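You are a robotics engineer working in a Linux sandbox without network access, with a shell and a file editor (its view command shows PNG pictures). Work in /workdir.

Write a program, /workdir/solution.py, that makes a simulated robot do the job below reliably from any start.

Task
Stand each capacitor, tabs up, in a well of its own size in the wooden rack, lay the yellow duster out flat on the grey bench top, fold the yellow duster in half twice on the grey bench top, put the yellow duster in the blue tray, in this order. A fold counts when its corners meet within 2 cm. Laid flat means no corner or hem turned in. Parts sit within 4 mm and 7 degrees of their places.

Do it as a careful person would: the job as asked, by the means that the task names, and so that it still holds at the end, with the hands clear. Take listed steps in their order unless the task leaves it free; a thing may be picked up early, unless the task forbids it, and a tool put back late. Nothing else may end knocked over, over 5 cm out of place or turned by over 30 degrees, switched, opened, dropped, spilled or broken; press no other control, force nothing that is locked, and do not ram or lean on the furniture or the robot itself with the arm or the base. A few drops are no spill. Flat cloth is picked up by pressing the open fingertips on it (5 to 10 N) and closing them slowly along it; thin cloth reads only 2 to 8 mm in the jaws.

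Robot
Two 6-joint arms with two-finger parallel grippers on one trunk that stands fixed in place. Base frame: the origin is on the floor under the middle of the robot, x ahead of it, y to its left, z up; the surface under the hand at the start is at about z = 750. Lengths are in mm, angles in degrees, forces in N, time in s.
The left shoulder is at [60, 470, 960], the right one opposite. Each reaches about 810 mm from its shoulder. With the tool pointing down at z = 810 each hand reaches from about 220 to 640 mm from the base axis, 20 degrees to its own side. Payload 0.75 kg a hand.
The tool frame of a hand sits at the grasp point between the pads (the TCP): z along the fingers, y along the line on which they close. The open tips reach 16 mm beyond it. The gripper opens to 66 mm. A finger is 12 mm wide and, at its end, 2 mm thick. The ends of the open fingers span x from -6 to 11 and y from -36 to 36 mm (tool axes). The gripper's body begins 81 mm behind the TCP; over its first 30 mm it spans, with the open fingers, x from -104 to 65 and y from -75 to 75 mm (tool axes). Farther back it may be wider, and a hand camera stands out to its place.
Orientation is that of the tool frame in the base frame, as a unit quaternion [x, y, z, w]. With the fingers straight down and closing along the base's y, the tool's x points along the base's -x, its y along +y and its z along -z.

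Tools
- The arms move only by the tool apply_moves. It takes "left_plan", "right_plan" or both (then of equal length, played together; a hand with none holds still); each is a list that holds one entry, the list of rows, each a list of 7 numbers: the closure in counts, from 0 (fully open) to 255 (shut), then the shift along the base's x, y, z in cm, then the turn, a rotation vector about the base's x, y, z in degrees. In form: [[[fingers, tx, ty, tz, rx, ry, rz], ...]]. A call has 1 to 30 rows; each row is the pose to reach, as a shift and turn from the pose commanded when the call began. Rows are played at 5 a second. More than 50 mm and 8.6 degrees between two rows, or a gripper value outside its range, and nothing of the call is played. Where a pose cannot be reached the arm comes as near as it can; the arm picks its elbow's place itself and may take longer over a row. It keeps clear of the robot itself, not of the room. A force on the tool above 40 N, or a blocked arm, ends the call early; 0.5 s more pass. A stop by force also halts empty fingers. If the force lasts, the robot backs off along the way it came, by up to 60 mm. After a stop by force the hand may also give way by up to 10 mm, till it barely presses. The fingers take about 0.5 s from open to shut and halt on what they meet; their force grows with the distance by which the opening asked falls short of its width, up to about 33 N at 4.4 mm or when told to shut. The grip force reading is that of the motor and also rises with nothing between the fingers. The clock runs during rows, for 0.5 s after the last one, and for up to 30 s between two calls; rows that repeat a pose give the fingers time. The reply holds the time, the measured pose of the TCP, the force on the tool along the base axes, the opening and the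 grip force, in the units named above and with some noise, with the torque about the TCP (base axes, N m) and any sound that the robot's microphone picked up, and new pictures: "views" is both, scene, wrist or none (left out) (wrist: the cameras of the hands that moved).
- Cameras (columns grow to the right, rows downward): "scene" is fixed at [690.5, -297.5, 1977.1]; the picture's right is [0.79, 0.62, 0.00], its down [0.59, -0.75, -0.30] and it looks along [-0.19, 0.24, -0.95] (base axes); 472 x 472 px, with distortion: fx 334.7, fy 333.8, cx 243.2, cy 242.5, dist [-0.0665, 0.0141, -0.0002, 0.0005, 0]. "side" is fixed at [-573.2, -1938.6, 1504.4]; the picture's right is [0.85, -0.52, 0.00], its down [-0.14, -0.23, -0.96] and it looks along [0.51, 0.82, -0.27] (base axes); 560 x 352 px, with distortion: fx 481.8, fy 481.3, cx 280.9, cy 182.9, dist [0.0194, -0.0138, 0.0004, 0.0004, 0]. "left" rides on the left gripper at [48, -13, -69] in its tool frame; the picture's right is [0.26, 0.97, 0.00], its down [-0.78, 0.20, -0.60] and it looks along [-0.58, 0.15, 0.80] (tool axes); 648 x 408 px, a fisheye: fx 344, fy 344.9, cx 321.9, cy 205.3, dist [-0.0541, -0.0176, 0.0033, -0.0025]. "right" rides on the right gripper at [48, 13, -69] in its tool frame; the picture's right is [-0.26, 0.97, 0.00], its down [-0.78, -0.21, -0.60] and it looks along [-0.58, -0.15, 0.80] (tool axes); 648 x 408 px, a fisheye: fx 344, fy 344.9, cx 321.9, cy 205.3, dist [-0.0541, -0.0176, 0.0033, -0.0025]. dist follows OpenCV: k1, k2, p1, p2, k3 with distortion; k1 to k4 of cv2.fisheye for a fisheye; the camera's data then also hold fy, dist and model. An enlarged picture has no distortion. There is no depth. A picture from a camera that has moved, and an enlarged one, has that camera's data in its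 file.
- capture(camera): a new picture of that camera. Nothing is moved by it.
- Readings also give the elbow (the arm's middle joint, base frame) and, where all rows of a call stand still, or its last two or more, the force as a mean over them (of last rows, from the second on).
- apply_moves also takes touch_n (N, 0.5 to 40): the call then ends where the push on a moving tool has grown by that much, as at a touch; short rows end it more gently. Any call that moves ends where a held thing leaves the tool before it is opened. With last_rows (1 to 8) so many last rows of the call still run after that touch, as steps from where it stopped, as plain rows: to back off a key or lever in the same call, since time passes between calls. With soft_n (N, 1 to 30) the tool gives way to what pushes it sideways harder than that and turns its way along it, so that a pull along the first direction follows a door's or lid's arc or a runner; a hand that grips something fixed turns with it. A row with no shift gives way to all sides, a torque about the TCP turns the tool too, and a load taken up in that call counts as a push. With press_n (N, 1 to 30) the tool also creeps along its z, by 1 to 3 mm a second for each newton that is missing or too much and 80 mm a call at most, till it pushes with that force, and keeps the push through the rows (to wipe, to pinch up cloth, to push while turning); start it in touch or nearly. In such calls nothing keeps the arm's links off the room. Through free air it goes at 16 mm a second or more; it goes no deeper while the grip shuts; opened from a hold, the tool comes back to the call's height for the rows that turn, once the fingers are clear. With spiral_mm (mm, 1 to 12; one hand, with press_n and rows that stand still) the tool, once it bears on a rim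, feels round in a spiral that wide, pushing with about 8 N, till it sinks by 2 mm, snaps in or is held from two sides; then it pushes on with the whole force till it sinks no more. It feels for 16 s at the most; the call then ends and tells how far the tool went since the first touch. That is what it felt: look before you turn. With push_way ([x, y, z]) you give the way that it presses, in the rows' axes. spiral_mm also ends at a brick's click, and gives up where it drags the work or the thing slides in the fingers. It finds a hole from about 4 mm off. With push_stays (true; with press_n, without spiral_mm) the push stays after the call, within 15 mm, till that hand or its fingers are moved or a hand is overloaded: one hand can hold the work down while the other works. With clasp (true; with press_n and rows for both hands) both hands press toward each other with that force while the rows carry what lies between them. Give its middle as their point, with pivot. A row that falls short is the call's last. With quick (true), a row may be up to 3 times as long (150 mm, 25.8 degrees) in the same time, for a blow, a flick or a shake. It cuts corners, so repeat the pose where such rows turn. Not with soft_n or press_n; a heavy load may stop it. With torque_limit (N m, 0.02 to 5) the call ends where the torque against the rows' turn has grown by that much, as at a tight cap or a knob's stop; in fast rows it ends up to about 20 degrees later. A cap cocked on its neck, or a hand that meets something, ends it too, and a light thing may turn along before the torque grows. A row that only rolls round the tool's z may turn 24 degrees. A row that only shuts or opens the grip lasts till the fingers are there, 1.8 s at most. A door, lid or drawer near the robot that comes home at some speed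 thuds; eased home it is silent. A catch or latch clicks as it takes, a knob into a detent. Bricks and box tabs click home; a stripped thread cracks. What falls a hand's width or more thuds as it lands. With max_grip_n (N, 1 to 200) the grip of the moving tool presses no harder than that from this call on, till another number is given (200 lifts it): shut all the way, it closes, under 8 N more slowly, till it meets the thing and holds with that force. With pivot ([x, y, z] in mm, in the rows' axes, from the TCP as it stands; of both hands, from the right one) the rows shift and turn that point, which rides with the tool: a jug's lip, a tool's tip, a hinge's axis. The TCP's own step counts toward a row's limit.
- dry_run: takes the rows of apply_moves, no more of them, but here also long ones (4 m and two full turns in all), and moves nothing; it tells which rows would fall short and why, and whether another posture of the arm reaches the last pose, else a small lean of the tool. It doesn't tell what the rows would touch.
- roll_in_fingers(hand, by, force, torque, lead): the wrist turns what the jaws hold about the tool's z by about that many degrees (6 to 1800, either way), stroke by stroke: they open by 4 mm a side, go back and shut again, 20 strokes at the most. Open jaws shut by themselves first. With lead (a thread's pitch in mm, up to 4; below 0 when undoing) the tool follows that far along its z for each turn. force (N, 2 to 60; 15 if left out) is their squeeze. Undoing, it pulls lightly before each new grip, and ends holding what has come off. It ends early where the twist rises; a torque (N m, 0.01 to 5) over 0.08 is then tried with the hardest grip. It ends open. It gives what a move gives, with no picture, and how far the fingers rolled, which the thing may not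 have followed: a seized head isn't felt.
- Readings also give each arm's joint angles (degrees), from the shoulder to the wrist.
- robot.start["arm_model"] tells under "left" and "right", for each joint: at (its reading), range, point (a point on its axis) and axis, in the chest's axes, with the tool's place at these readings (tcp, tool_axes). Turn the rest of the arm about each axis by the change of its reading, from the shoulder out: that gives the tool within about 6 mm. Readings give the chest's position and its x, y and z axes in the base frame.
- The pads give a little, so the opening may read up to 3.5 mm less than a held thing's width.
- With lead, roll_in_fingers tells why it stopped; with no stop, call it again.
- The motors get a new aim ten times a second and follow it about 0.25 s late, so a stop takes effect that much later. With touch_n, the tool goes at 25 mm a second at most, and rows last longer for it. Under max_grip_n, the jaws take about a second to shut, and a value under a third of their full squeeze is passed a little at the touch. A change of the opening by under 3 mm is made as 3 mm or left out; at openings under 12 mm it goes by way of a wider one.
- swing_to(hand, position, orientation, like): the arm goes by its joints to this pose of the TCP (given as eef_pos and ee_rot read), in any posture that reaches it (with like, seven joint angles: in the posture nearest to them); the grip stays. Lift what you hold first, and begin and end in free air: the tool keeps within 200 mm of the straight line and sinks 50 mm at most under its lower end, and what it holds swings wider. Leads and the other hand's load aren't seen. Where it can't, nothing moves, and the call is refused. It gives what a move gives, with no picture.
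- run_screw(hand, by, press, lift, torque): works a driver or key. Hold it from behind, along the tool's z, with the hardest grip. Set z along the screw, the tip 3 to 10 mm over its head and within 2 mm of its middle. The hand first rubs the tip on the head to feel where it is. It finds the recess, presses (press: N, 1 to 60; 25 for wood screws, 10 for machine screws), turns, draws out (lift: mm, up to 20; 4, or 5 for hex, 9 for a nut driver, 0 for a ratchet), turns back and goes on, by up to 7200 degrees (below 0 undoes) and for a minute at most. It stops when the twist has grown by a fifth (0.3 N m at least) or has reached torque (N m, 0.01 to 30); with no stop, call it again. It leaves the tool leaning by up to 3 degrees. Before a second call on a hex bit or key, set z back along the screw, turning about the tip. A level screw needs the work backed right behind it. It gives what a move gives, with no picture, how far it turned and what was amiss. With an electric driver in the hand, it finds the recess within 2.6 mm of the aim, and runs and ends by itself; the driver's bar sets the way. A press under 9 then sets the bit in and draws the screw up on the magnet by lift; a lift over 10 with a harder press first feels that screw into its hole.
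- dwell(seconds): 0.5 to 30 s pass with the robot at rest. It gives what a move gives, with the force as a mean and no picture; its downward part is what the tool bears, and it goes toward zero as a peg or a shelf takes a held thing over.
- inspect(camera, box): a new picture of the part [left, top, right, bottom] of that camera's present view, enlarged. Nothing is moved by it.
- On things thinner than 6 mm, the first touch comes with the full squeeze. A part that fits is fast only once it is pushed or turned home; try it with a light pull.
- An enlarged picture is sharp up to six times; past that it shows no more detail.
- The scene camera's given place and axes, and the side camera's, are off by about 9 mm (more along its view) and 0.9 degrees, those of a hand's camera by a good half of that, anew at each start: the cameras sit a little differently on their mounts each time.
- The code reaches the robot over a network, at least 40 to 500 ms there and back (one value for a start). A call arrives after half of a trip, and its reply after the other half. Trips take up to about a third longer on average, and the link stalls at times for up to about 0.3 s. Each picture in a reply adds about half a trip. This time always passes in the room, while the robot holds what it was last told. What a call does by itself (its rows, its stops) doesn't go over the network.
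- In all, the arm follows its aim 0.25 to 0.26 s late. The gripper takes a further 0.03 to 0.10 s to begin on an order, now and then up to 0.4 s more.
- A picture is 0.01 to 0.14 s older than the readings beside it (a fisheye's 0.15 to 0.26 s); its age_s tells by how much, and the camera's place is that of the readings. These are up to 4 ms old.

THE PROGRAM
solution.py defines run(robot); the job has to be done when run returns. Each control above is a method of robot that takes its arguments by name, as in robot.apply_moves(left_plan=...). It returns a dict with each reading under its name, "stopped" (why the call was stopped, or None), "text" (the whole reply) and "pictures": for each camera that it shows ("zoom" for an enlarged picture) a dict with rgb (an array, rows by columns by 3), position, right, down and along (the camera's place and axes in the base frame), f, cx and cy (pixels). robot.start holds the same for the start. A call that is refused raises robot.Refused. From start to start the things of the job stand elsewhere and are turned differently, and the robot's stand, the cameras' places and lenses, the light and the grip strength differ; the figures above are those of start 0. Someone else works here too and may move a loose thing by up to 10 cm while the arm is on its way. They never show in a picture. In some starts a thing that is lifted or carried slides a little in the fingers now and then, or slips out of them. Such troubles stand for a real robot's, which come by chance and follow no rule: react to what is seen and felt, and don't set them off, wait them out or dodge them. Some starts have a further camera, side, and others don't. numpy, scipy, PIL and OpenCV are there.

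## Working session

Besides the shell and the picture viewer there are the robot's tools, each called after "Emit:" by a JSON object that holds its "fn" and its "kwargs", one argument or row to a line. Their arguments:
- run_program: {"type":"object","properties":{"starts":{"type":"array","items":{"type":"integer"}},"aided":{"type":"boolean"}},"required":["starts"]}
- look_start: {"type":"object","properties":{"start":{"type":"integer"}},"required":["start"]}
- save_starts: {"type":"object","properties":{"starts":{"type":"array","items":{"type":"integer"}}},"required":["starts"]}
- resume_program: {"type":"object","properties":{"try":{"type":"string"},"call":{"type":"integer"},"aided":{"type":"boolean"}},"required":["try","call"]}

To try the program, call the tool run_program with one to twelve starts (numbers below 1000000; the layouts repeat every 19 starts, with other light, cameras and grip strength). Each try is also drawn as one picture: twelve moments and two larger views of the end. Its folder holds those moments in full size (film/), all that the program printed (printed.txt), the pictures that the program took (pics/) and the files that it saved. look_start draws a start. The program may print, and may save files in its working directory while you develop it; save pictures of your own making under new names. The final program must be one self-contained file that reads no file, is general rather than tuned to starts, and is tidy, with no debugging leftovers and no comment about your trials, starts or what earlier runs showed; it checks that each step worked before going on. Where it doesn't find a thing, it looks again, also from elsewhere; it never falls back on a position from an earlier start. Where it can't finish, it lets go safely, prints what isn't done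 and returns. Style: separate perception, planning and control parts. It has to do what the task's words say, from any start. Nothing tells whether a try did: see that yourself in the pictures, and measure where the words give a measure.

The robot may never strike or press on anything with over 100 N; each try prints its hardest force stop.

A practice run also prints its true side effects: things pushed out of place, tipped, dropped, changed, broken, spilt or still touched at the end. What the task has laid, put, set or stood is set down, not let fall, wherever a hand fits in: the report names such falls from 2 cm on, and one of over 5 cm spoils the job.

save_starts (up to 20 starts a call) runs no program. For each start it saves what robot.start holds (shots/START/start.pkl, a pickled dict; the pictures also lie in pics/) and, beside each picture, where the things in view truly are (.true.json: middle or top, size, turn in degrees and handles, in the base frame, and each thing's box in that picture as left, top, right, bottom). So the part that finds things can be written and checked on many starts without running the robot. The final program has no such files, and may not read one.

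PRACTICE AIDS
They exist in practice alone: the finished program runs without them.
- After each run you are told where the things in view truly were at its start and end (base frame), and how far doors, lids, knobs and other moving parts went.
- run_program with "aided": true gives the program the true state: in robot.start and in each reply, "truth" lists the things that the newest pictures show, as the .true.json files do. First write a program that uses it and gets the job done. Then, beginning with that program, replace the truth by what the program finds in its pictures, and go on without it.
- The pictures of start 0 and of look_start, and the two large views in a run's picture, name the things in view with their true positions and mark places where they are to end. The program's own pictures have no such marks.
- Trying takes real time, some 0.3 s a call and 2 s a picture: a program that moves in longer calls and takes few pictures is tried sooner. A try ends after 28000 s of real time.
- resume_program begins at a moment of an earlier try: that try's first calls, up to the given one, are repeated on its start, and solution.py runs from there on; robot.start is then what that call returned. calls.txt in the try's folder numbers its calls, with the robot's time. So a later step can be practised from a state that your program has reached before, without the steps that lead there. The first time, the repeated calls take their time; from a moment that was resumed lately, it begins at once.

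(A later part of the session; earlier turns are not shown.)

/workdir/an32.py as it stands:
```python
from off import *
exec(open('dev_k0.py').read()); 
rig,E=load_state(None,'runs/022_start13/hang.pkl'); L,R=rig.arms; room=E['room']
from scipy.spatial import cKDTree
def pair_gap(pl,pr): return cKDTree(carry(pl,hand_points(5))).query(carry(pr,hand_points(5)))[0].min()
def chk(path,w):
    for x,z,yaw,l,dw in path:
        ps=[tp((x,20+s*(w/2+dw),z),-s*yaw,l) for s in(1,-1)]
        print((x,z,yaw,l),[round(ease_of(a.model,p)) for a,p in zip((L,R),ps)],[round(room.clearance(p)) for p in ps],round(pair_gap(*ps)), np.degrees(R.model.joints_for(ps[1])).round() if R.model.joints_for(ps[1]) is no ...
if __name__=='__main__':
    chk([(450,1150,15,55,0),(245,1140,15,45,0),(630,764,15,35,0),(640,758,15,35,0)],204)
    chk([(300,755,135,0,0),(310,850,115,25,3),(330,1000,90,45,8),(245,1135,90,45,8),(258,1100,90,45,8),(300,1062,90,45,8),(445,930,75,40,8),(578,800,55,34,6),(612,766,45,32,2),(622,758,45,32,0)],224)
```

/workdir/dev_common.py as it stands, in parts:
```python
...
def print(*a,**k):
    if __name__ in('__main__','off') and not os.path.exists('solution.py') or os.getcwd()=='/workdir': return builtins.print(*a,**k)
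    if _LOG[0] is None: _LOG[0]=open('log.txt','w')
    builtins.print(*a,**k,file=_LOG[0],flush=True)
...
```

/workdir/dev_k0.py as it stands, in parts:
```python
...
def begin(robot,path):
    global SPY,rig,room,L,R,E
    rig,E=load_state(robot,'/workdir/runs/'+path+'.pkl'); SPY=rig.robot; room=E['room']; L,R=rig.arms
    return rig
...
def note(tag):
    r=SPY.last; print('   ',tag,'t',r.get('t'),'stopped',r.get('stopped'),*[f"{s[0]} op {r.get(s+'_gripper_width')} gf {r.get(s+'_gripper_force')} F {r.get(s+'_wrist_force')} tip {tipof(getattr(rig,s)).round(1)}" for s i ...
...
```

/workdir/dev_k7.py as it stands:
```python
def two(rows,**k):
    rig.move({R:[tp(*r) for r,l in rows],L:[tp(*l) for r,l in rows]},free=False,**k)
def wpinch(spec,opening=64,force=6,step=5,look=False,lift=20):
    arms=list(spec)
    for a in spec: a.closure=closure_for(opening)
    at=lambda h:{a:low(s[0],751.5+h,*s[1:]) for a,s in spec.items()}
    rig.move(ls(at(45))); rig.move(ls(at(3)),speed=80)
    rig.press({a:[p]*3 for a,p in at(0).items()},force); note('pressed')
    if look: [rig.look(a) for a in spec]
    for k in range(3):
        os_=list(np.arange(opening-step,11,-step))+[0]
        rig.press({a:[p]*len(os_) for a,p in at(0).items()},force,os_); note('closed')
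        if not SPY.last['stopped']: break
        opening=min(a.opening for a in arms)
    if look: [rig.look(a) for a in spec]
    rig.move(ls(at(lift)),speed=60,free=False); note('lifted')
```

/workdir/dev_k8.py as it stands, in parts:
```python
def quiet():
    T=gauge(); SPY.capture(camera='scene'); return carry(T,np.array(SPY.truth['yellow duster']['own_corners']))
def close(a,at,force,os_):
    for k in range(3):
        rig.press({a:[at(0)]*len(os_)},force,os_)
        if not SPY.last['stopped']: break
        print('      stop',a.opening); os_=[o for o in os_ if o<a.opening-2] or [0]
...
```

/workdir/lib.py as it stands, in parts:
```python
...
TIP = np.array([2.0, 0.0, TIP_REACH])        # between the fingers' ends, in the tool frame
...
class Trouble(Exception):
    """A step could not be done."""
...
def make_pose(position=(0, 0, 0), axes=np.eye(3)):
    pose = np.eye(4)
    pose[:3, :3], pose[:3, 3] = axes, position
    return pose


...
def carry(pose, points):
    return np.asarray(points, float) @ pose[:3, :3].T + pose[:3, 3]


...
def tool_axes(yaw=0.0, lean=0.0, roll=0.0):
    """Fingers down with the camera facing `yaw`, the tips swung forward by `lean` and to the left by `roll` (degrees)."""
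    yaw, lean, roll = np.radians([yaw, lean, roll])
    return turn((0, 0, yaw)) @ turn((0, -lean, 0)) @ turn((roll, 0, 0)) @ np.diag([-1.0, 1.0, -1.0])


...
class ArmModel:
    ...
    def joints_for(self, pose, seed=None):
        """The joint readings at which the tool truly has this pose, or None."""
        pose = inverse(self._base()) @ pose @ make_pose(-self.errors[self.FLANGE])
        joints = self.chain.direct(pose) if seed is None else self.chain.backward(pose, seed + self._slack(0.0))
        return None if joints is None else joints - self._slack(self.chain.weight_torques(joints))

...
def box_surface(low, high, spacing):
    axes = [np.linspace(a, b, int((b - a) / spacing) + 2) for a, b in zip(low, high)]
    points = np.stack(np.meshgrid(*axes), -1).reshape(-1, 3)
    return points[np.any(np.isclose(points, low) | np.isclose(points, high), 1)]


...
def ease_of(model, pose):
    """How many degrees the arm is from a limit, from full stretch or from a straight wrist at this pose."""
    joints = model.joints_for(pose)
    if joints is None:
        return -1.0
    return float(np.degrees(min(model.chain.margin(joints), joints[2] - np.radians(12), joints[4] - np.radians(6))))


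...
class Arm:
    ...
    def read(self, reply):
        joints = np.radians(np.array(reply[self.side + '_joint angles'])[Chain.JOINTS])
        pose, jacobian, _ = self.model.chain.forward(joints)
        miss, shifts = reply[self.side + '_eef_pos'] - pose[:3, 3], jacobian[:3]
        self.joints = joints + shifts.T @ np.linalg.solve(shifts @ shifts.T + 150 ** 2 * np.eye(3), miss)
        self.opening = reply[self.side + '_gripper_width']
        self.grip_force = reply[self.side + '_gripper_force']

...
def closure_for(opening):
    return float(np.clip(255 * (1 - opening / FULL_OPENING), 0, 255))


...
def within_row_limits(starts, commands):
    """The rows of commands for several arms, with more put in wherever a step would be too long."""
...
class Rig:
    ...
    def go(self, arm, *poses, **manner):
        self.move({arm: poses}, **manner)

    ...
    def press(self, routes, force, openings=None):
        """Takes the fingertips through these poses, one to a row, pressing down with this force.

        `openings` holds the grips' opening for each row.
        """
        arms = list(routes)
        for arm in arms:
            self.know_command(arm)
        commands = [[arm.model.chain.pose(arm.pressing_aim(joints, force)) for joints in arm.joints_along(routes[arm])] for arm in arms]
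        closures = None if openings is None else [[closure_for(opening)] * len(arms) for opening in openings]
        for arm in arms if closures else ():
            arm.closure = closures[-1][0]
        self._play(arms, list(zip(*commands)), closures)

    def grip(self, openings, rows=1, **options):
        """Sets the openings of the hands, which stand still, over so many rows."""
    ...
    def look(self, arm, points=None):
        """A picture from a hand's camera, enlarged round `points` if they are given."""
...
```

```bash
cd /workdir && cat src/a_head.py src/b_geometry.py src/e_duster.py
```

```text
"""Rack the capacitors, lay the duster out flat, fold it twice and put it in the tray.

Parts of this file: geometry, perception, calibration, planning, control, and the job itself.
Lengths are in mm. Angles are in radians unless a name or a comment says degrees. Poses are 4 x 4 matrices.
"""
import copy
import itertools
from dataclasses import dataclass, field

import cv2
import numpy as np
from scipy.ndimage import map_coordinates
from scipy.optimize import least_squares
from scipy.spatial.transform import Rotation

BENCH_Z = 750.0
BENCH_SIZE = np.array([680.0, 1040.0])
WALL_GAP = 15.0                              # between the bench's left edge and the wall
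RACK_SIZE = np.array([230.0, 130.0, 28.0])
RACK_TOP_Z = BENCH_Z + RACK_SIZE[2]
LABEL_SIZE, LABEL_Y = (26.0, 9.0), -55.6     # the coloured mark before each pair of wells
WELL_DEPTH = 20.0
WELL_PLAY = 0.3                              # a well's radius less that of its capacitor
TRAY_SIZE = np.array([280.0, 230.0, 30.0])
TRAY_FLOOR_Z = BENCH_Z + 4.0
CARD_SIZE = np.array([193.0, 420.0, 265.0])  # the instruction card, which stands like a tent
CARD_RIDGE = 135.0                           # behind its front foot
DUSTER_SIZE = np.array([380.0, 280.0])
CHECK, STRIPE = 47.0, 8.0                    # the duster's pattern: each check has a stripe along two of its sides
CLOTH_Z = BENCH_Z + 1.5
TAB_HEIGHT = 9.0
TIP_REACH = 16.0                             # of the fingertips beyond the TCP
FULL_OPENING = 66.0
PAD = np.array([2.0, 0.0, 8.0])              # where the fingers bear on a rigid thing, in the tool frame
TIP = np.array([2.0, 0.0, TIP_REACH])        # between the fingers' ends, in the tool frame
UP = np.array([0.0, 0.0, 1.0])


@dataclass(frozen=True)
class Kind:
    """A size of capacitor, and the place of its two wells along the rack."""
    name: str
    radius: float
    height: float
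    lid: float                               # radius of the dark disc that bears the tabs
    well_x: float


KINDS = (Kind('blue', 12.5, 55.0, 10.2, -87.5), Kind('white', 15.0, 62.0, 12.7, -33.5),
         Kind('silver', 17.5, 70.0, 15.2, 24.5), Kind('black', 20.0, 76.7, 20.0, 86.5))
WELLS = tuple((kind, np.array([kind.well_x, y, 0.0])) for kind in KINDS for y in (35.5, -22.5))


class Trouble(Exception):
    """A step could not be done."""


# ======================================================================================================
# Geometry
# ======================================================================================================

def unit(vector):
    vector = np.asarray(vector, float)
    return vector / (np.linalg.norm(vector, axis=-1, keepdims=True) + 1e-12)


def turn(rotation_vector):
    return cv2.Rodrigues(np.asarray(rotation_vector, float))[0]


def turn_vector(matrix):
    return Rotation.from_matrix(matrix).as_rotvec()


def nearest_turn(matrix):
    u, _, vt = np.linalg.svd(np.asarray(matrix, float))
    return u @ vt


def make_pose(position=(0, 0, 0), axes=np.eye(3)):
    pose = np.eye(4)
    pose[:3, :3], pose[:3, 3] = axes, position
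    return pose


def small_pose(change):
    """The pose of a shift (mm) and a rotation vector (degrees)."""
    return make_pose(change[:3], turn(np.radians(change[3:6])))


def pose_change(pose):
    return np.r_[pose[:3, 3], np.degrees(turn_vector(pose[:3, :3]))]


def level_pose(x, y, z, yaw):
    return make_pose((x, y, z), turn((0, 0, yaw)))


def yaw_of(pose):
    return np.arctan2(pose[1, 0], pose[0, 0])


def inverse(pose):
    return make_pose(-pose[:3, :3].T @ pose[:3, 3], pose[:3, :3].T)


def carry(pose, points):
    return np.asarray(points, float) @ pose[:3, :3].T + pose[:3, 3]


def shifted(pose, shift):
    return make_pose(pose[:3, 3] + shift, pose[:3, :3])


def lifted(pose, height):
    return shifted(pose, height * UP)


def blend(first, second, share):
    swing = turn_vector(second[:3, :3] @ first[:3, :3].T)
    return make_pose(first[:3, 3] + share * (second[:3, 3] - first[:3, 3]), turn(share * swing) @ first[:3, :3])


def tool_axes(yaw=0.0, lean=0.0, roll=0.0):
    """Fingers down with the camera facing `yaw`, the tips swung forward by `lean` and to the left by `roll` (degrees)."""
    yaw, lean, roll = np.radians([yaw, lean, roll])
    return turn((0, 0, yaw)) @ turn((0, -lean, 0)) @ turn((roll, 0, 0)) @ np.diag([-1.0, 1.0, -1.0])


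def heading(angle):
    return np.stack([np.cos(angle), np.sin(angle), np.zeros_like(angle)], -1)


def bearing(vector):
    return np.arctan2(vector[1], vector[0])


def wrapped(angle, period=2 * np.pi):
    return (angle + period / 2) % period - period / 2


def at_height(points, z):
    points = np.asarray(points, float)
    return np.concatenate([points[..., :2], np.broadcast_to(z, points.shape[:-1])[..., None]], -1)


def flat_distance(first, second):
    return np.linalg.norm(np.asarray(first)[..., :2] - np.asarray(second)[..., :2], axis=-1)


def box_corners(size):
    """The four corners of a rectangle about the origin, anticlockwise."""
    return np.array([[1, 1, 0], [-1, 1, 0], [-1, -1, 0], [1, -1, 0]]) * np.r_[size[:2], 0] / 2


def outside(gaps):
    """Signed distance from a solid, given the distances past each of its perpendicular faces."""
    return np.linalg.norm(np.maximum(gaps, 0), axis=-1) + np.minimum(gaps.max(-1), 0)


class View:
    """A picture and the camera that took it; `pose` has the picture's right, down and along as its axes."""

    def __init__(self, picture):
        self.rgb = np.asarray(picture['rgb'], np.float32)
        axes = nearest_turn(np.array([picture['right'], picture['down'], picture['along']]).T)
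        self.pose = make_pose(picture['position'], axes)
        self.focal = np.array([picture['f'], picture.get('fy', picture['f'])])
        self.centre = np.array([picture['cx'], picture['cy']])
        self.model = picture.get('model')
        self.dist = np.asarray(picture.get('dist', ()), float)
        self.size = np.array(self.rgb.shape[1::-1])

    @property
    def position(self):
        return self.pose[:3, 3]

    def placed(self, pose):
        view = copy.copy(self)
        view.pose = pose
        return view

    def _distort(self, local):
        k = self.dist
        if self.model == 'fisheye':
            radius = np.hypot(local[..., 0], local[..., 1]) + 1e-9
            angle = np.arctan2(radius, local[..., 2])
            a2 = np.minimum(angle, 1.25) ** 2
            return local[..., :2] * (angle * (1 + a2 * (k[0] + a2 * (k[1] + a2 * (k[2] + a2 * k[3])))) / radius)[..., None]
        flat = local[..., :2] / np.maximum(local[..., 2:], 1e-3)
        if self.model is None:
            return flat
        x, y = flat[..., 0], flat[..., 1]
        r2 = np.minimum(x * x + y * y, 2.0)
        gain = 1 + r2 * (k[0] + r2 * (k[1] + r2 * k[4]))
        return np.stack([x * gain + 2 * k[2] * x * y + k[3] * (r2 + 2 * x * x),
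                         y * gain + k[2] * (r2 + 2 * y * y) + 2 * k[3] * x * y], -1)

    def project(self, points):
        local = (np.asarray(points, float) - self.position) @ self.pose[:3, :3]
        return self._distort(local) * self.focal + self.centre

    def rays(self, pixels):
        wanted = (np.asarray(pixels, float) - self.centre) / self.focal
        guess = wanted.copy()
        for _ in range(12):
            if self.model == 'fisheye':
                angle = np.linalg.norm(guess, axis=-1, keepdims=True) + 1e-9
                local = np.concatenate([guess / angle * np.sin(angle), np.cos(angle)], -1)
            else:
                local = at_height(guess, 1.0)
            guess = guess + wanted - self._distort(local)
        return unit(local) @ self.pose[:3, :3].T

    def on_level(self, pixels, z):
        rays = self.rays(pixels)
        return self.position + rays * ((z - self.position[2]) / np.minimum(rays[..., 2], -1e-3))[..., None]

    def shows(self, points, margin=2):
        pixels = self.project(points)
        return np.all((pixels >= margin) & (pixels <= self.size - 1 - margin), -1)

    def sample(self, points, image=None):
        """The image's values at a two-dimensional array of points; zero outside of the picture."""
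        pixels = np.clip(self.project(points), -9, 9999).astype(np.float32)
        image = self.rgb if image is None else np.asarray(image, np.float32)
        return cv2.remap(image, pixels[..., 0], pixels[..., 1], cv2.INTER_LINEAR)

    def covered_by(self, points):
        """Mask of the picture's part within the outline of these points."""
        mask = np.zeros(self.rgb.shape[:2], np.uint8)
        pixels = np.clip(self.project(points), -5000, 5000).reshape(-1, 2)
        cv2.fillConvexPoly(mask, cv2.convexHull(np.round(pixels).astype(np.int32)), 1)
        return mask > 0

    def box_round(self, points, least=40):
        """A square part of the picture that holds these points, as far as it can."""
        pixels = np.clip(self.project(points).reshape(-1, 2), 0, self.size)
        half = np.clip(np.ptp(pixels, axis=0).max() / 2, least, self.size.min() / 2 - 1)
        middle = np.clip((pixels.min(0) + pixels.max(0)) / 2, half, self.size - half)
        return [int(value) for value in np.r_[middle - half, middle + half]]


class Grid:
    """A level raster of points; columns run along its own x and rows along its own y."""

    def __init__(self, pose, size, step):
        self.pose, self.step = pose, step
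        self.half = np.round(np.asarray(size[:2], float) / 2 / step)
        x, y = np.meshgrid(*(np.arange(-half, half + 1) * step for half in self.half))
        self.local = np.stack([x, y, np.zeros_like(x)], -1)
        self.points = carry(pose, self.local)

    def point(self, cells):
        return carry(self.pose, at_height((np.asarray(cells, float) - self.half) * self.step, 0.0))

    def cell(self, points):
        return carry(inverse(self.pose), points)[..., :2] / self.step + self.half


class Chain:
    """The six moving joints of an arm, as the robot describes them."""
    JOINTS = [0, 1, 3, 4, 5, 6]

    def __init__(self, model, chest):
        self.zero = np.radians(np.array(model['at'])[self.JOINTS])
        self.limits = np.radians(np.array(model['range'])[self.JOINTS])
        self.points = np.array(model['point'])[self.JOINTS] + chest
        self.axes = unit(np.array(model['axis'])[self.JOINTS])
        self.tool = make_pose(np.array(model['tcp']) + chest, nearest_turn(np.array(model['tool_axes']).T))
        self.shoulder = self.points[1]

    def forward(self, joints):
        """The tool's pose, the Jacobian and a point on each joint's axis."""
        pose, axes, points = np.eye(4), np.empty((6, 3)), np.empty((6, 3))
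        for i in range(6):
            axes[i], points[i] = pose[:3, :3] @ self.axes[i], carry(pose, self.points[i])
            swing = turn(self.axes[i] * (joints[i] - self.zero[i]))
            pose = pose @ make_pose(self.points[i] - swing @ self.points[i], swing)
        pose = pose @ self.tool
        return pose, np.vstack([np.cross(axes, pose[:3, 3] - points).T, axes.T]), points

    def pose(self, joints):
        return self.forward(joints)[0]

    def weight_torques(self, joints):
        """Roughly what each joint bears of the arm's own weight (N m)."""
        _, jacobian, points = self.forward(joints)
        links = ((1, 1.3, (points[1] + points[2]) / 2), (2, 1.2, (points[2] + points[4]) / 2),
                 (3, 0.6, points[4]), (4, 1.0, points[5]))
        torques = np.zeros(6)
        for last, mass, middle in links:
            moments = np.cross((middle - points[:last + 1]) / 1000, -9.81 * mass * UP)
            torques[:last + 1] += np.sum(moments * jacobian[3:, :last + 1].T, 1)
        return torques

    def backward(self, pose, seed):
        """The joints near `seed` that give this pose, or None."""
        joints = np.array(seed, float)
        for _ in range(40):
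            reached, jacobian, _ = self.forward(joints)
            miss = np.r_[pose[:3, 3] - reached[:3, 3], 200 * turn_vector(pose[:3, :3] @ reached[:3, :3].T)]
            if np.abs(miss).max() < 0.02:
                return joints
            jacobian[3:] *= 200
            step = np.linalg.solve(jacobian.T @ jacobian + 4 * np.eye(6), jacobian.T @ miss)
            joints += step * min(1.0, 0.4 / np.abs(step).max())
        return None

    def direct(self, pose):
        """The joints for this pose with the elbow up and the wrist bent down, or None; limits aren't checked."""
        wrist = carry(pose @ inverse(self.tool), self.points[4])
        upper, fore = self.points[2] - self.shoulder, self.points[4] - self.points[2]
        lengths = np.linalg.norm(upper), np.linalg.norm(fore), np.linalg.norm(wrist - self.shoulder)
        if not 60 < lengths[2] < lengths[0] + lengths[1] - 1:
            return None

        def slopes(a, b, reach):
            rise = np.arcsin(reach[2] / np.linalg.norm(reach))
            c = np.linalg.norm(reach)
            return rise + np.arccos((a * a + c * c - b * b) / (2 * a * c)), np.arccos((a * a + b * b - c * c) / (2 * a * b))

        was, now = self.points[4] - self.shoulder, wrist - self.shoulder
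        (raised_was, bend_was), (raised, bend) = slopes(*lengths[:2], was), slopes(*lengths[:2], now)
        joints = self.zero.copy()
        joints[:3] += [wrapped(bearing(now) - bearing(was)) * self.axes[0, 2], raised_was - raised, bend_was - bend]
        joints[3:] = 0.0
        straight, jacobian, _ = self.forward(joints)
        roll, pitch, spin = jacobian[3:, 3:].T
        frame = np.array([roll, pitch, np.cross(roll, pitch)]).T
        wanted = nearest_turn(frame.T @ pose[:3, :3] @ straight[:3, :3].T @ frame)
        bent = np.arccos(np.clip(wanted[0, 0], -1, 1))
        joints[3:] = (np.arctan2(wanted[1, 0], -wanted[2, 0]), bent,
                      np.arctan2(wanted[0, 1], wanted[0, 2]) * np.sign(roll @ spin))
        return self.backward(pose, joints)

    def margin(self, joints):
        """How far the nearest joint is from its limit."""
        return min(np.min(joints - self.limits[:, 0]), np.min(self.limits[:, 1] - joints))



# ======================================================================================================
# Perception: the duster
# ======================================================================================================

def cloth_colour(rgb):
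    return ramp(-blueness(rgb), 0.12, 0.4)


def stripe_colour(rgb):
    return ramp(-shares(rgb)[0], -0.8, -0.6)


@dataclass(eq=False)
class Corner:
    """A corner of the duster's outline; `sides` lead away from it, and `likeness` tells if the pattern suits a true one."""
    point: np.ndarray
    sides: np.ndarray
    likeness: float

    @property
    def inward(self):
        return unit(self.sides.sum(0))

    @property
    def true(self):
        return self.likeness > 0.6


class Footprint:
    """The duster as it lies on a level, from pictures and their masks; each picture fills in what those before it hide."""

    def __init__(self, pictures, grid):
        self.grid, self.seen = grid, np.zeros(grid.points.shape[:2], bool)
        self.rgb = np.full(grid.points.shape, GREY, np.float32)
        for view, hidden in pictures:
            new = (view.sample(grid.points, ~hidden) > 0.99) & ~self.seen
            self.rgb[new] = view.sample(grid.points, smooth(view.rgb, 0.5))[new]
            self.seen |= new
        cloth = cv2.morphologyEx((cloth_colour(self.rgb) > 0.5).astype(np.uint8), cv2.MORPH_OPEN, np.ones((3, 3)))
        contours = [each for each in cv2.findContours(cloth, cv2.RETR_EXTERNAL, cv2.CHAIN_APPROX_NONE)[0]
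                    if cv2.contourArea(each) * grid.step ** 2 > 600 and self._yellow_within(each)]
        self.cloth = cv2.drawContours(np.zeros_like(cloth), contours, -1, 1, cv2.FILLED) > 0
        self.outlines = [grid.point(each[:, 0]) for each in contours]

    def _yellow_within(self, contour):
        inside = cv2.drawContours(np.zeros(self.seen.shape, np.uint8), [contour], -1, 1, cv2.FILLED) > 0
        return np.mean(blueness(self.rgb[inside]) < -0.42) > 0.2

    @property
    def points(self):
        return self.grid.points[self.cloth]

    @property
    def area(self):
        return self.cloth.sum() * self.grid.step ** 2

    def value(self, image, points):
        return values_at(image, self.grid.cell(points), 0.0)

    def unseen_border(self):
        """Points of the outline at which the duster may go on out of sight."""
        points = np.vstack(self.outlines + [np.zeros((0, 3))])
        return points[self.value(cv2.erode(self.seen.astype(np.uint8), np.ones((5, 5)), borderValue=0), points) < 0.5]

    def _likeness(self, point, sides):
        u, v = np.meshgrid(np.arange(2.0, 64.0), np.arange(2.0, 64.0))
        points = point + u[..., None] * sides[0] + v[..., None] * sides[1]
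        shown = self.value(self.cloth, points) > 0.99
        if shown.mean() < 0.6:
            return 0.0
        stripes = self.value(stripe_colour(self.rgb), points)[shown]
        patterns = [smooth(((u + a) % CHECK < STRIPE) | ((v + b) % CHECK < STRIPE), 2.0)[shown]
                    for a, b in itertools.product((0, STRIPE), repeat=2)]
        return max(unit(stripes - stripes.mean()) @ unit(pattern - pattern.mean()) for pattern in patterns)

    def _corner_at(self, line, index):
        reach = np.linalg.norm(line - line[index], axis=1)
        arms = []
        for way in (-1, 1):
            run = (index + way * np.arange(min(len(line), int(60 / self.grid.step)))) % len(line)
            run = run[:np.argmax(np.r_[reach[run], np.inf] > 32)]
            points = line[run[reach[run] > 6]]
            if len(points) < 8:
                return None
            _, spread, axes = np.linalg.svd(points - points.mean(0), full_matrices=False)
            if spread[1] > 1.3 * np.sqrt(len(points)) or self.value(self.seen, points + 3 * unit(line[index] - line.mean(0))).mean() < 0.6:
                return None
            arms.append((points.mean(0), axes[0] * np.sign(axes[0] @ (points.mean(0) - line[index]))))
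        (first, first_way), (second, second_way) = arms
        if abs(first_way @ second_way) > 0.45:
            return None
        sides = np.array([first_way, second_way])
        point = first + first_way * np.linalg.solve((sides * [[1], [-1]]).T[:2], (second - first)[:2])[0]
        if np.linalg.norm(point - line[index]) > 9 or self.value(self.cloth, (point + 15 * sides.sum(0))[None])[0] < 0.5:
            return None
        return Corner(point, sides, self._likeness(point, sides))

    def corners(self):
        """The outline's square corners, the truest first."""
        found, span = [], int(20 / self.grid.step)
        for line in self.outlines:
            sharpness = np.sum(unit(np.roll(line, span, 0) - line) * unit(np.roll(line, -span, 0) - line), 1)
            for index in np.argsort(-sharpness):
                if sharpness[index] < -0.6:
                    break
                if sharpness[index] >= sharpness.take(np.arange(index - span // 2, index + span // 2), mode='wrap').max():
                    corner = self._corner_at(line, index)
                    if corner is not None and all(flat_distance(corner.point, other.point) > 10 for other in found):
                        found.append(corner)
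        return sorted(found, key=lambda corner: -corner.likeness)
```

```bash
cd /workdir && cat src/g_planning.py src/j_survey.py
```

```text
# ======================================================================================================
# Planning: what is in the way, and poses that keep clear of it
# ======================================================================================================

STAND_FRONT, STAND_TOP_Z = 178.0, 832.0      # the robot's own stand


def box_surface(low, high, spacing):
    axes = [np.linspace(a, b, int((b - a) / spacing) + 2) for a, b in zip(low, high)]
    points = np.stack(np.meshgrid(*axes), -1).reshape(-1, 3)
    return points[np.any(np.isclose(points, low) | np.isclose(points, high), 1)]


def finger_points(opening):
    """Points on the two fingers, in the tool frame."""
    depth, across, face, side = (part.ravel() for part in np.meshgrid(
        [16, 8, 0, -10, -20, -32, -45, -60], np.linspace(-1, 1, 5), [0, 1], [-1, 1]))
    width, thickness = np.interp(depth, (-45, 16), (23, 7)), np.interp(depth, (-45, 16), (18, 3))
    return np.stack([2 + across * width, side * (opening / 2 + face * thickness), depth], 1)


HAND_BODY = np.vstack([box_surface(low, high, 18) for low, high in (
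    ((-26, -76, -110), (26, 76, -64)), ((28, -34, -100), (68, 34, -55)),
    ((-116, -25, -140), (-60, 25, -84)), ((-42, -42, -225), (42, 42, -110)))])


def hand_points(opening):
    return np.vstack([finger_points(opening), HAND_BODY])


def distance_to_block(points, top, size):
    """From a block that stands on the bench; `top` is the pose of the middle of its upper face."""
    local = carry(inverse(top), points)
    return outside(np.c_[np.abs(local[:, :2]) - size[:2] / 2, local[:, 2]])


@dataclass
class Room:
    """What is known of the things on the bench."""
    bench: np.ndarray = None
    card: np.ndarray = None
    tray: np.ndarray = None
    rack: np.ndarray = None
    capacitors: list = field(default_factory=list)

    @property
    def wall(self):
        return self.bench[1, 3] + BENCH_SIZE[1] / 2 + WALL_GAP

    def well_floor(self, well):
        return carry(self.rack, WELLS[well][1]) - WELL_DEPTH * UP

    def free_wells(self, kind):
        taken = [each.well for each in self.capacitors]
        return [well for well, (size, _) in enumerate(WELLS) if size == kind and well not in taken]

    def loose_capacitors(self):
        return [each for each in self.capacitors if each.well is None]

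    def place_rack(self, pose):
        self.rack = pose
        for each in self.capacitors:
            if each.well is not None:
                each.pose = make_pose(self.well_floor(each.well))

    def open_bench(self, points):
        """Which points lie on the bench, but not under the rack or the card."""
        return (within(carry(inverse(self.bench), points), BENCH_SIZE, 5) & (self.furniture_gaps(points) > WALL_GAP - 5)
                & ~within(carry(inverse(self.rack), points), RACK_SIZE, 5))

    def furniture_gaps(self, points):
        """Each point's distance from the wall, the robot's stand and the instruction card."""
        gaps = np.minimum(self.wall - points[:, 1], outside(np.c_[points[:, 0] - STAND_FRONT, points[:, 2] - STAND_TOP_Z]))
        if self.card is not None:
            local = carry(inverse(self.card), points)
            front = local @ unit((-CARD_SIZE[2], 0, CARD_RIDGE))
            gaps = np.minimum(gaps, outside(np.c_[front, np.abs(local[:, 1]) - CARD_SIZE[1] / 2]))
        return gaps

    def thing_gaps(self, points, spared=()):
        """Each point's distance from the rack, the tray and the capacitors, but for those `spared`."""
        gaps = [distance_to_block(points, getattr(self, name), size)
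                for name, size in (('rack', RACK_SIZE), ('tray', TRAY_SIZE))
                if getattr(self, name) is not None and not any(name is other for other in spared)]
        gaps += [each.distances(points) for each in self.capacitors if not any(each is other for other in spared)]
        return np.min(gaps + [np.full(len(points), np.inf)], 0)

    def clearance(self, pose, opening=FULL_OPENING, spared=()):
        """How near a hand comes to anything; the furniture's place is less sure, so it counts as nearer."""
        points = carry(pose, hand_points(opening))
        return min(self.furniture_gaps(points).min() - 8, self.thing_gaps(points, spared).min(),
                   carry(pose, HAND_BODY)[:, 2].min() - BENCH_Z)


def ease_of(model, pose):
    """How many degrees the arm is from a limit, from full stretch or from a straight wrist at this pose."""
    joints = model.joints_for(pose)
    if joints is None:
        return -1.0
    return float(np.degrees(min(model.chain.margin(joints), joints[2] - np.radians(12), joints[4] - np.radians(6))))


def viewing_pose(model, target, axes, distance, ahead=14.0):
    """The pose from which the hand's camera sees `target` so many degrees ahead of the fingers' direction."""
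    way = np.array([-np.sin(np.radians(ahead)), 0.0, np.cos(np.radians(ahead))])
    return make_pose(target - axes @ (model.seat[:3, 3] * (1, 0, 1) + distance * way), axes)


# Yaw, lean, roll, the camera's distance, and how far ahead of the fingers the rack appears.
SURVEY_STAGES = (
    ('left', ((-25, -3, 0, 420, 42), (0, -5, 0, 420, 42), (30, -3, 0, 420, 42), (65, 10, 0, 390, 38))),
    ('left', ((35, 25, 10, 290, 14), (30, 5, -22, 270, 14), (0, 3, 0, 270, 14), (-30, 5, 18, 270, 14), (-15, 28, 0, 290, 14),
              (5, 12, 0, 290, 30))),
    ('right', ((65, 25, 0, 470, 30), (85, 10, 0, 480, 42), (45, 22, 22, 480, 36), (70, 32, -20, 560, 34),
               (100, 22, 15, 600, 44), (60, 18, 25, 640, 48), (80, 38, 0, 600, 28), (78, 12, -12, 700, 52))))
SURVEY_FLOOR_Z = 895.0


def survey_poses(room, model, ways):
    """Varied poses from which a hand's camera sees the rack."""
    poses = []
    for yaw, lean, roll, distance, ahead in ways:
        for more in itertools.product((0, 40, 80, 120), (0, 10, 20), (0, 20)):
            pose = viewing_pose(model, room.rack[:3, 3], tool_axes(yaw + more[2], lean + more[1], roll), distance + more[0], ahead)
            pose = lifted(pose, max(0.0, SURVEY_FLOOR_Z - pose[2, 3]))
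            if ease_of(model, pose) > 8 and room.clearance(pose) > 30:
                poses.append(pose)
                break
    return poses


def resting_pose(side):
    return make_pose((260, 500, 1040) if side == 'left' else (280, -440, 1020), tool_axes())


def arm_solids(model, joints):
    """Point sets whose hulls hold the arm."""
    _, _, (_, shoulder, elbow, _, wrist, _) = model.chain.forward(joints)
    ball = 42 * unit(box_surface((-1, -1, -1), (1, 1, 1), 1.5))
    tool = model.tool(joints)
    return [np.vstack([shoulder + ball, elbow + ball]), np.vstack([elbow + ball, wrist + ball]),
            carry(tool, HAND_BODY), carry(tool, finger_points(FULL_OPENING))]


def hidden_by_fingers(view, tool, opening):
    """Mask of what the hand's own fingers, and the lens's rim, hide in its camera's picture."""
    pixels = np.stack(np.meshgrid(*map(np.arange, view.size)), -1)
    hidden = np.linalg.norm(pixels - view.centre, axis=-1) > (318 if view.model == 'fisheye' else np.inf)
    for side in (-1, 1):
        outline_of_finger = [(x, side * (opening / 2 + y), z) for z, xs, ys in ((17.5, (-5, 9), (-0.5, 4)), (-50, (-23, 27), (4, 34)))
                             for x in xs for y in ys]
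        hidden |= view.covered_by(carry(tool, outline_of_finger))
    return hidden


GRIP_DEPTH = 14.0                            # of the pads, below a capacitor's lid
GRIP_ROOM, RELEASE_ROOM = 14.0, 8.0          # by how much the fingers open wider than a capacitor


def upright_hold(kind, lean):
    """The pose in the tool frame of an upright capacitor that is taken with this lean."""
    axes = tool_axes(0, lean)
    return inverse(make_pose((kind.height - GRIP_DEPTH) * UP - axes @ PAD, axes))


def hand_for(held, foot, yaw):
    """The hand's pose that stands a held capacitor on `foot`."""
    return level_pose(*foot, np.radians(yaw)) @ inverse(held)


def best_yaw(room, model, capacitor, held, foot, room_to_open):
    """The merit and the yaw of the best way to come down on `foot` with this hold; the yaw is None if there is no way."""
    best, opening = (-np.inf, None), 2 * capacitor.kind.radius + room_to_open
    natural = np.degrees(bearing(foot - model.chain.shoulder)) / 2
    for yaw in sorted(np.arange(-120.0, 121.0, 10.0), key=lambda yaw: abs(yaw - natural)):
        pose, detour = hand_for(held, foot, yaw), 0.06 * abs(yaw - natural)
        if 9.0 - detour <= best[0]:
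            break
        gap = min(room.clearance(lifted(pose, height), opening, (capacitor,)) for height in (0, 20, 45))
        if gap > 1.5:
            ease = min(ease_of(model, lifted(pose, height)) for height in (-5, 110))
            merit = min(gap, 9.0) - detour - 0.3 * max(0.0, 20 - ease)
            if ease > 4 and merit > best[0]:
                best = (merit, yaw)
    return best


def plan_transfer(room, model, capacitor, well):
    """Merit, lean and yaw for taking a capacitor such that it can be stood in this well; None if there is no way."""
    plans = []
    for lean in (0.0, 10.0, 20.0, 28.0, 36.0):
        held = upright_hold(capacitor.kind, lean)
        first, yaw = best_yaw(room, model, capacitor, held, capacitor.foot, GRIP_ROOM)
        second, _ = best_yaw(room, model, capacitor, held, room.well_floor(well), RELEASE_ROOM)
        if np.isfinite(first + second):
            plans.append((first + second - 0.1 * lean, lean, yaw))
            if plans[-1][0] > 14:
                break
    return max(plans, default=None)


def next_transfer(room, model):
    """The capacitor to take next, its well, and the lean and yaw of the grip; those near the rack go first."""
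    best = None
    for capacitor in sorted(room.loose_capacitors(), key=lambda each: flat_distance(each.foot, room.rack[:3, 3])):
        for well in room.free_wells(capacitor.kind):
            plan = plan_transfer(room, model, capacitor, well) if capacitor.upright else None
            if plan is not None:
                if best is None or plan[0] > best[0]:
                    best = (plan[0], capacitor, well, *plan[1:])
                break
        if best is not None and best[0] > 11:
            break
    return None if best is None else best[1:]


def free_spots(room, capacitor, near):
    """Places on the bench where a capacitor can stand with room round it, the nearest first."""
    front = room.bench[0, 3] - BENCH_SIZE[0] / 2
    spots = at_height(np.array(list(itertools.product(np.arange(front + 45, 560, 20), np.arange(280, room.wall - 90, 20)))), BENCH_Z)
    spots = spots[np.minimum(room.thing_gaps(spots + 20 * UP, (capacitor,)), room.furniture_gaps(spots)) > capacitor.kind.radius + 25]
    return spots[np.argsort(flat_distance(spots, near))]


def scouting_poses(room, model, shift):
    """Poses from which the left hand's camera sees its half of the bench, and the rack from several sides."""
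    poses, front = [], room.bench[0, 3] - BENCH_SIZE[0] / 2
    places = [((front + 25, room.wall - back), 0, -10) for back in (490, 330, 170)]
    places += [(room.rack[:2, 3] + offset, yaw, 0) for offset, yaw in (((-60, 90), -10), ((20, -10), 0), ((-70, -110), 15))]
    for place, yaw, lean in places:
        for back, more in ((0, 0), (40, 5), (80, 10), (120, 20), (170, 30)):
            x, y = np.asarray(place) + shift[:2] - (back, 0)
            pose = make_pose((max(x, 250), min(y, room.wall - 130), 985.0), tool_axes(yaw, lean + more))
            if ease_of(model, pose) > 8 and room.clearance(pose) > 25:
                poses.append(pose)
                break
    return poses


def least_gap(room, start, end, points, spared):
    """How near these points of the tool frame come to anything on the straight way between two poses."""
    count = int(np.linalg.norm(end[:3, 3] - start[:3, 3]) / 15) + 5
    swept = np.vstack([carry(blend(start, end, share), points) for share in np.linspace(0, 1, count)])
    return min(room.thing_gaps(swept, spared).min(), room.furniture_gaps(swept).min() + 6)


def route_over(room, start, end, points, spared=(), floor=0.0):
    """Poses that lead up from `start`, across as low as is safe but not under `floor`, and down to `end`."""
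    for height in max(min(start[2, 3], end[2, 3]), floor) + np.arange(0.0, 200.0, 12.0):
        first, second = (lifted(pose, max(0.0, height - pose[2, 3])) for pose in (start, end))
        if least_gap(room, first, second, points, spared) > 14:
            break
    return [first, second, end]


# ======================================================================================================
# The job: looking round
# ======================================================================================================

def hidden_by_arms(rig, view):
    return np.any([view.covered_by(solid) for arm in rig.arms for solid in arm_solids(arm.model, arm.joints)], 0)


def hand_view(rig, arm):
    """A picture from a hand's camera and the mask of what its fingers hide."""
    view = rig.look(arm)
    return view, hidden_by_fingers(view, arm.pose, arm.opening)


def rack_points(rack, margin=15.0):
    return carry(rack, box_corners(RACK_SIZE + 2 * margin))


def find_furniture(rig, room):
    scene = rig.overview()
    room.bench = find_bench(scene)
    room.card = find_card(scene, room.bench)
    room.tray = find_tray(scene, level_pose(500, 0, BENCH_Z + TRAY_SIZE[2], 0), 400, 88)


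def hidden_by_capacitors(room, view):
    return np.any([view.covered_by(each.hull(1.5)) for each in room.capacitors] + [np.zeros(view.rgb.shape[:2], bool)], 0)


def rack_from_above(rig, room):
    """Finds the rack with the scene camera; gives that camera's shot of it."""
    view = rig.overview()
    rough = search_rack(view, level_pose(520, 200, RACK_TOP_Z, -np.pi / 2), 320, 88, hidden_by_arms(rig, view))
    view = rig.overview(rack_points(rough, 25))
    hidden = hidden_by_arms(rig, view)
    room.place_rack(search_rack(view, rough, 12, 4, hidden))
    hidden |= hidden_by_capacitors(room, view)
    level, free = (fit_rack(view, room.rack, level, hidden) for level in (True, False))
    if level is None or free is None or not free.sure:
        raise Trouble('the scene camera does not show the rack')
    room.place_rack(level.pose)
    return RackShot.of(None, None, inverse(rig.scene_pose) @ free.pose, free.information)


def photograph_rack(rig, room, arm, ways):
    """Takes one hand round the rack; gives its shots of the rack, and each whole picture with the joints behind it."""
    shots, pictures = [], []
    for pose in survey_poses(room, arm.model, ways):
        rig.go(arm, pose)
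        view, hidden = hand_view(rig, arm)
        pictures.append((view, arm.joints))
        rough = aim_at_rack(view, room.rack, hidden)
        if np.linalg.norm(view.position - rough[:3, 3]) > 350:
            view = rig.look(arm, rack_points(rough))
        for _ in range(2):
            sighting = fit_rack(view, rough, level=False, hidden=hidden_by_fingers(view, arm.pose, arm.opening))
            if sighting is not None and sighting.support > 150 and sighting.share > 0.65:
                shots.append(RackShot.of(arm.model, arm.joints, inverse(arm.pose @ arm.model.seat) @ sighting.pose, sighting.information))
                break
            rough = rough if sighting is None else sighting.pose
    return shots, pictures


def calibrate_on_rack(rig, room):
    """Calibrates both arms and the scene camera, in stages; gives the left hand's views."""
    rig.move({arm: [resting_pose(arm.side)] for arm in rig.arms})
    find_furniture(rig, room)
    shots, pictures, fingers = [rack_from_above(rig, room)], {arm: [] for arm in rig.arms}, {}
    for side, ways in SURVEY_STAGES:
        arm = getattr(rig, side)
        if arm is rig.right:
            rig.go(rig.left, lifted(rig.left.pose, max(0.0, 960 - rig.left.position[2])), resting_pose('left'))
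        new_shots, new_pictures = photograph_rack(rig, room, arm, ways)
        if len(new_shots) < len(ways) / 2:
            raise Trouble(f'the {side} hand does not see the rack')
        shots, pictures[arm] = shots + new_shots, pictures[arm] + new_pictures
        views = [view.placed(arm.model.mount) for view, _ in pictures[arm]]
        fingers[arm.model] = (views[0], find_fingertips(views))
        rig.scene_pose, room.rack, trusted = calibrate(shots, fingers, rig.scene_given, room.rack)
        if not trusted[0] or trusted.mean() < 0.75:
            raise Trouble('the cameras do not agree on the rack')
        if ways is SURVEY_STAGES[0][1]:
            find_furniture(rig, room)
    rig.go(rig.right, resting_pose('right'))
    rack = room.rack
    rack_from_above(rig, room)
    if separation(rack, room.rack)[0] > 3:
        raise Trouble('the rack has been moved')
    find_furniture(rig, room)
    model = rig.left.model
    return [view.placed(model.tool(joints) @ model.seat) for view, joints in pictures[rig.left]]


def survey(rig):
    """Finds the fixed things and calibrates the robot; gives the room and the left hand's views of it."""
    room = Room()
    for _ in range(3):
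        try:
            return room, calibrate_on_rack(rig, room)
        except Trouble as trouble:
            print(f'Looking round again: {trouble}.')
    raise Trouble('the robot could not be calibrated on the rack')
```

```bash
cd /workdir && ls runs | tail -8; cat runs/037_start13/log.txt; tail -20 runs/037_start13/printed.txt; tail -8 runs/037_start13/calls.txt; cat runs/036_start13/log.txt
```

```text
030_start13
031_start13
032_start13
033_start13
034_start13
035_start13
036_start13
037_start13
    rig.press({a:[p]*3 for a,p in at(0).items()},force); note('pressed')
    ~~~~~~~~~^^^^^^^^^^^^^^^^^^^^^^^^^^^^^^^^^^^^^^^^^^
  File "solution.py", line 1499, in press
    self._play(arms, list(zip(*commands)), closures)
    ~~~~~~~~~~^^^^^^^^^^^^^^^^^^^^^^^^^^^^^^^^^^^^^^
  File "solution.py", line 1934, in _play
    r=_play0(s,arms,rows,closures,**o)
  File "solution.py", line 1447, in _play
    reply = self._call('apply_moves', **plans, **options)
  File "solution.py", line 1420, in _call
    reply = getattr(self.robot, control)(**arguments)
  File "solution.py", line 1840, in g
    t=time.time(); r=f(**kw); s.note(r); s.last=r
                     ~^^^^^^
           ~~~~~~~~~~~~^^
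Refused: row 1 steps farther than a row can; nothing moved
385 631.4 s apply_moves
386 632.5 s apply_moves
387 636.8 s apply_moves
388 637.0 s inspect
389 641.6 s apply_moves
390 646.5 s apply_moves
391 647.5 s apply_moves
392 648.4 s swing_to
    pressed t 645.9 stopped None l op 49.7 gf 0.0 F [-3.1, 3.7, 20.3] tip [ 454.7   20.8  753.7] r op 50.2 gf 0.0 F [0.7, -2.9, 15.9] tip [ 298.2   21.   752.9]
    closed t 651.6 stopped None l op 11.1 gf 30.7 F [-3.0, 3.5, 20.0] tip [ 452.9   17.8  753.6] r op 2.7 gf 15.2 F [-1.4, -6.6, 14.8] tip [ 298.6   20.5  752.8]
    lifted t 654.0 stopped None l op 2.2 gf 33.2 F [13.4, -16.4, 0.7] tip [ 457.8   17.4  773.3] r op 2.7 gf 14.3 F [0.5, -2.2, -1.2] tip [ 303.5   22.3  773.4]
pinched call 396 t 654.0 corners [[474, -107, 751], [471, 135, 753], [474, 146, 751], [466, -116, 751]] open 0.44 top 791.0 L [ 458.   17.  773.] 2.2 R [ 303.   22.  773.] 2.7
    up t 657.8 stopped None l op 2.2 gf 33.1 F [10.1, -10.1, 3.9] tip [ 452.   132.4  909.6] r op 2.7 gf 14.4 F [-3.3, -14.7, -5.6] tip [ 297.8  133.2  908. ]
up call 398 t 657.8 corners [[475, 108, 784], [460, 133, 785], [430, 116, 751], [341, 17, 751]] open 0.17 top 927.0 L [ 452.  132.  910.] 2.2 R [ 298.  133.  908.] 2.7
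STATE up call 401 t 657.8 real 57
    down t 662.4 stopped None l op 2.2 gf 32.5 F [-12.1, 13.3, -0.6] tip [451.9  -7.9 763.1] r op 2.7 gf 14.4 F [0.3, -0.5, -0.5] tip [297.4  -6.8 766.5]
down call 403 t 662.4 corners [[471, 89, 757], [440, 107, 751], [422, 119, 751], [341, 3, 751]] open 0.24 top 796.0 L [452.  -8. 763.] 2.2 R [297.  -7. 766.] 2.7
STATE down call 405 t 662.4 real 74
folded call 408 t 669.6 corners [[472, 93, 757], [440, 107, 751], [425, 117, 751], [340, 4, 751]] open 0.27 top 795.0 L [  263.   500.  1026.] 30.0 R [ 277. -442. 1001.] 29.7
STATE folded2 call 409 t 669.6 real 84cat: runs/037_start13/log.txt: No such file or directory
```

```bash
cd /workdir && python3 - <<'E'
s=open('src/h_control.py').read()
old="""        closures = None if openings is None else [[closure_for(opening)] * len(arms) for opening in openings]
        for arm in arms if closures else ():
"""
new="""        if len(within_row_limits([arm.command for arm in arms], commands)) > len(commands[0]):
            raise Trouble('a hand is not where it was to press')
        closures = None if openings is None else [[closure_for(opening)] * len(arms) for opening in openings]
        for arm in arms if closures else ():
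"""
assert old in s
open('src/h_control.py','w').write(s.replace(old,new))
E
cat > dev_k11.py <<'E'
def ticket():
    import glob
    for i in range(100):
        try: os.close(os.open('/tmp/ticket_%d'%i,os.O_CREAT|os.O_EXCL)); return i
        except FileExistsError: pass
def zoom(a):
    rig.look(a,carry(a.pose,box_surface((-25,-38,0),(25,38,16),100)))
def xpinch(a,xy,yaw,lean,opening,force,mode):
    at=lambda h:low(xy,751.5+h,yaw,lean)
    pr=lambda f,os_:rig.press({a:[at(0)]*len(os_)},f,os_)
    c0=quiet()
    a.closure=closure_for(opening); rig.go(a,at(45)); rig.go(a,at(3),speed=80)
    pr(force,[opening]*3); note('pressed'); zoom(a)
    def cl(f,os_):
        for k in range(3):
            pr(f,os_)
            if not SPY.last['stopped']: break
            os_=[o for o in os_ if o<a.opening-2] or [os_[-1]]
        note('closed to %s'%os_[-1]); zoom(a); print('      moved',(quiet()-c0).round().astype(int)[:,:2].tolist())
    if mode=='fast':
        cl(force,[0]); pr(2,[0]*3); note('eased'); pr(-1,[0]*3); note('eased'); zoom(a)
    if mode=='air':
        cl(force,[opening-10]); cl(force,[24]); rig.go(a,at(2),free=False); note('up'); zoom(a); rig.grip({a:0}); note('shut'); zoom(a)
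    for h in (4,10,40):
        try: rig.go(a,at(h),speed=20,free=False)
        except Trouble as e: print(e)
        note('lifted %s'%h); zoom(a)
    print('      moved',(quiet()-c0).round().astype(int)[:,:2].tolist())
def run(robot):
    begin(robot,'033_start13/folded')
    i=ticket(); spec=[(60,9,'fast'),(60,7,'air')][i%2]; print(i,spec)
    rig.go(L,low((400,250),900,-90,0),low((455,21),860,-178,-4))
    xpinch(L,(457,21),-180,-4,*spec)
E
rm -f /tmp/ticket_*; python3 build.py dev_k0.py dev_k6.py dev_k7.py dev_k8.py dev_k9.py dev_k11.py && python3 - <<'E'
import sys; sys.path.insert(0,'/workdir')
from an32 import *
exec(open('/workdir/dev_k0.py').read().split('def begin')[0])
from lib import *
def low(xy,z,yaw,lean,roll=0):
    a=tool_axes(yaw,lean,roll); return make_pose(np.r_[xy[:2],z]-a@(TIP+[5*np.clip(lean/10,-1,1),0,0]),a)
for p in (low((400,250),900,-90,0),low((455,21),860,-178,-4),low((457,21),751,-180,-4)):
    m=getattr(L,'model',L); print(ease_of(m,p),np.degrees(m.joints_for(p)).round())
E
```

```text
55.201377504854214 [ 34.  15.  99.  -4.  67. -58.]
10.082974767197994 [  51.   60.   27.   -7.   91. -130.]
4.719640156871916 [  51.   65.   38.   -7.   75. -131.]
```

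Emit:
{"fn": "resume_program", "kwargs": {
  "try": "runs/033_start13",
  "call": 388,
  "aided": true
}}

```text
start 13: the program ran to its end; ended at 666 s after 19 calls; force stops 0; side effects: duster is still touched; picture: runs/038_start13/film.png
truly, at the start (base frame, mm): wooden capacitor rack middle [621.0, 366.0, 764.0], turned -72.0 degrees; blue capacitor middle [427.0, 353.0, 782.0], turned -123.0 degrees; blue capacitor middle [353.0, 551.0, 782.0], turned -109.0 degrees; white capacitor middle [352.0, 221.0, 785.0], turned -55.0 degrees; white capacitor middle [349.0, 462.0, 785.0], turned -62.0 degrees; silver capacitor middle [417.0, 456.0, 789.0], turned -81.0 degrees; silver capacitor middle [478.0, 445.0, 789.0], turned -80.0 degrees; black capacitor middle [476.0, 505.0, 793.0], turned -93.0 degrees; black capacitor middle [310.0, 282.0, 793.0], turned -96.0 degrees; yellow duster middle [431.0, 66.0, 768.0], its own corners [[517.0, 90.0, 751.0], [569.0, 37.0, 763.0], [298.0, 75.0, 752.0], [399.0, 164.0, 751.0]], 26% lying open; grey bench top top [600.0, 115.0, 750.0], turned 90.0 degrees; duster tray top [450.0, -250.0, 754.0], turned -90.0 degrees; blue tray middle [450.0, -250.0, 765.0], turned -90.0 degrees
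truly, at the end (base frame, mm): wooden capacitor rack middle [622.0, 366.0, 764.0], turned -72.0 degrees; blue capacitor middle [630.0, 461.0, 790.0], turned -113.0 degrees; blue capacitor middle [575.0, 443.0, 790.0], turned -139.0 degrees; white capacitor middle [592.0, 392.0, 793.0], turned -25.0 degrees; white capacitor middle [647.0, 409.0, 793.0], turned -52.0 degrees; silver capacitor middle [608.0, 337.0, 797.0], turned -89.0 degrees; silver capacitor middle [664.0, 354.0, 797.0], turned -111.0 degrees; black capacitor middle [682.0, 296.0, 801.0], turned -73.0 degrees; black capacitor middle [627.0, 278.0, 801.0], turned -117.0 degrees; yellow duster middle [397.0, 23.0, 760.0], its own corners [[498.0, -90.0, 751.0], [501.0, 126.0, 753.0], [504.0, 135.0, 751.0], [493.0, -94.0, 751.0]], 45% lying open; grey bench top top [600.0, 115.0, 750.0], turned 90.0 degrees; duster tray top [450.0, -250.0, 754.0], turned -90.0 degrees; blue tray middle [450.0, -250.0, 765.0], turned -90.0 degrees; wire brush middle [380.0, -750.0, 770.0], turned 160.0 degrees; steel motor plate middle [120.0, -750.0, 753.0], turned 90.0 degrees
```

Emit:
{"fn": "resume_program", "kwargs": {
  "try": "runs/033_start13",
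  "call": 388,
  "aided": true
}}

```text
start 13: the program ran to its end; ended at 665 s after 25 calls; force stops 0; side effects: duster is still touched; picture: runs/039_start13/film.png
truly, at the start (base frame, mm): wooden capacitor rack middle [621.0, 366.0, 764.0], turned -72.0 degrees; blue capacitor middle [427.0, 353.0, 782.0], turned -123.0 degrees; blue capacitor middle [353.0, 551.0, 782.0], turned -109.0 degrees; white capacitor middle [352.0, 221.0, 785.0], turned -55.0 degrees; white capacitor middle [349.0, 462.0, 785.0], turned -62.0 degrees; silver capacitor middle [417.0, 456.0, 789.0], turned -81.0 degrees; silver capacitor middle [478.0, 445.0, 789.0], turned -80.0 degrees; black capacitor middle [476.0, 505.0, 793.0], turned -93.0 degrees; black capacitor middle [310.0, 282.0, 793.0], turned -96.0 degrees; yellow duster middle [431.0, 66.0, 768.0], its own corners [[517.0, 90.0, 751.0], [569.0, 37.0, 763.0], [298.0, 75.0, 752.0], [399.0, 164.0, 751.0]], 26% lying open; grey bench top top [600.0, 115.0, 750.0], turned 90.0 degrees; duster tray top [450.0, -250.0, 754.0], turned -90.0 degrees; blue tray middle [450.0, -250.0, 765.0], turned -90.0 degrees
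truly, at the end (base frame, mm): wooden capacitor rack middle [622.0, 366.0, 764.0], turned -72.0 degrees; blue capacitor middle [630.0, 461.0, 790.0], turned -113.0 degrees; blue capacitor middle [575.0, 443.0, 790.0], turned -139.0 degrees; white capacitor middle [592.0, 392.0, 793.0], turned -25.0 degrees; white capacitor middle [647.0, 409.0, 793.0], turned -52.0 degrees; silver capacitor middle [608.0, 337.0, 797.0], turned -89.0 degrees; silver capacitor middle [664.0, 354.0, 797.0], turned -111.0 degrees; black capacitor middle [682.0, 296.0, 801.0], turned -73.0 degrees; black capacitor middle [627.0, 278.0, 801.0], turned -117.0 degrees; yellow duster middle [399.0, 26.0, 761.0], its own corners [[506.0, -70.0, 751.0], [503.0, 113.0, 752.0], [507.0, 133.0, 752.0], [492.0, -93.0, 751.0]], 44% lying open; grey bench top top [600.0, 115.0, 750.0], turned 90.0 degrees; duster tray top [450.0, -250.0, 754.0], turned -90.0 degrees; blue tray middle [450.0, -250.0, 765.0], turned -90.0 degrees; wire brush middle [380.0, -750.0, 770.0], turned 160.0 degrees; steel motor plate middle [120.0, -750.0, 753.0], turned 90.0 degrees
```

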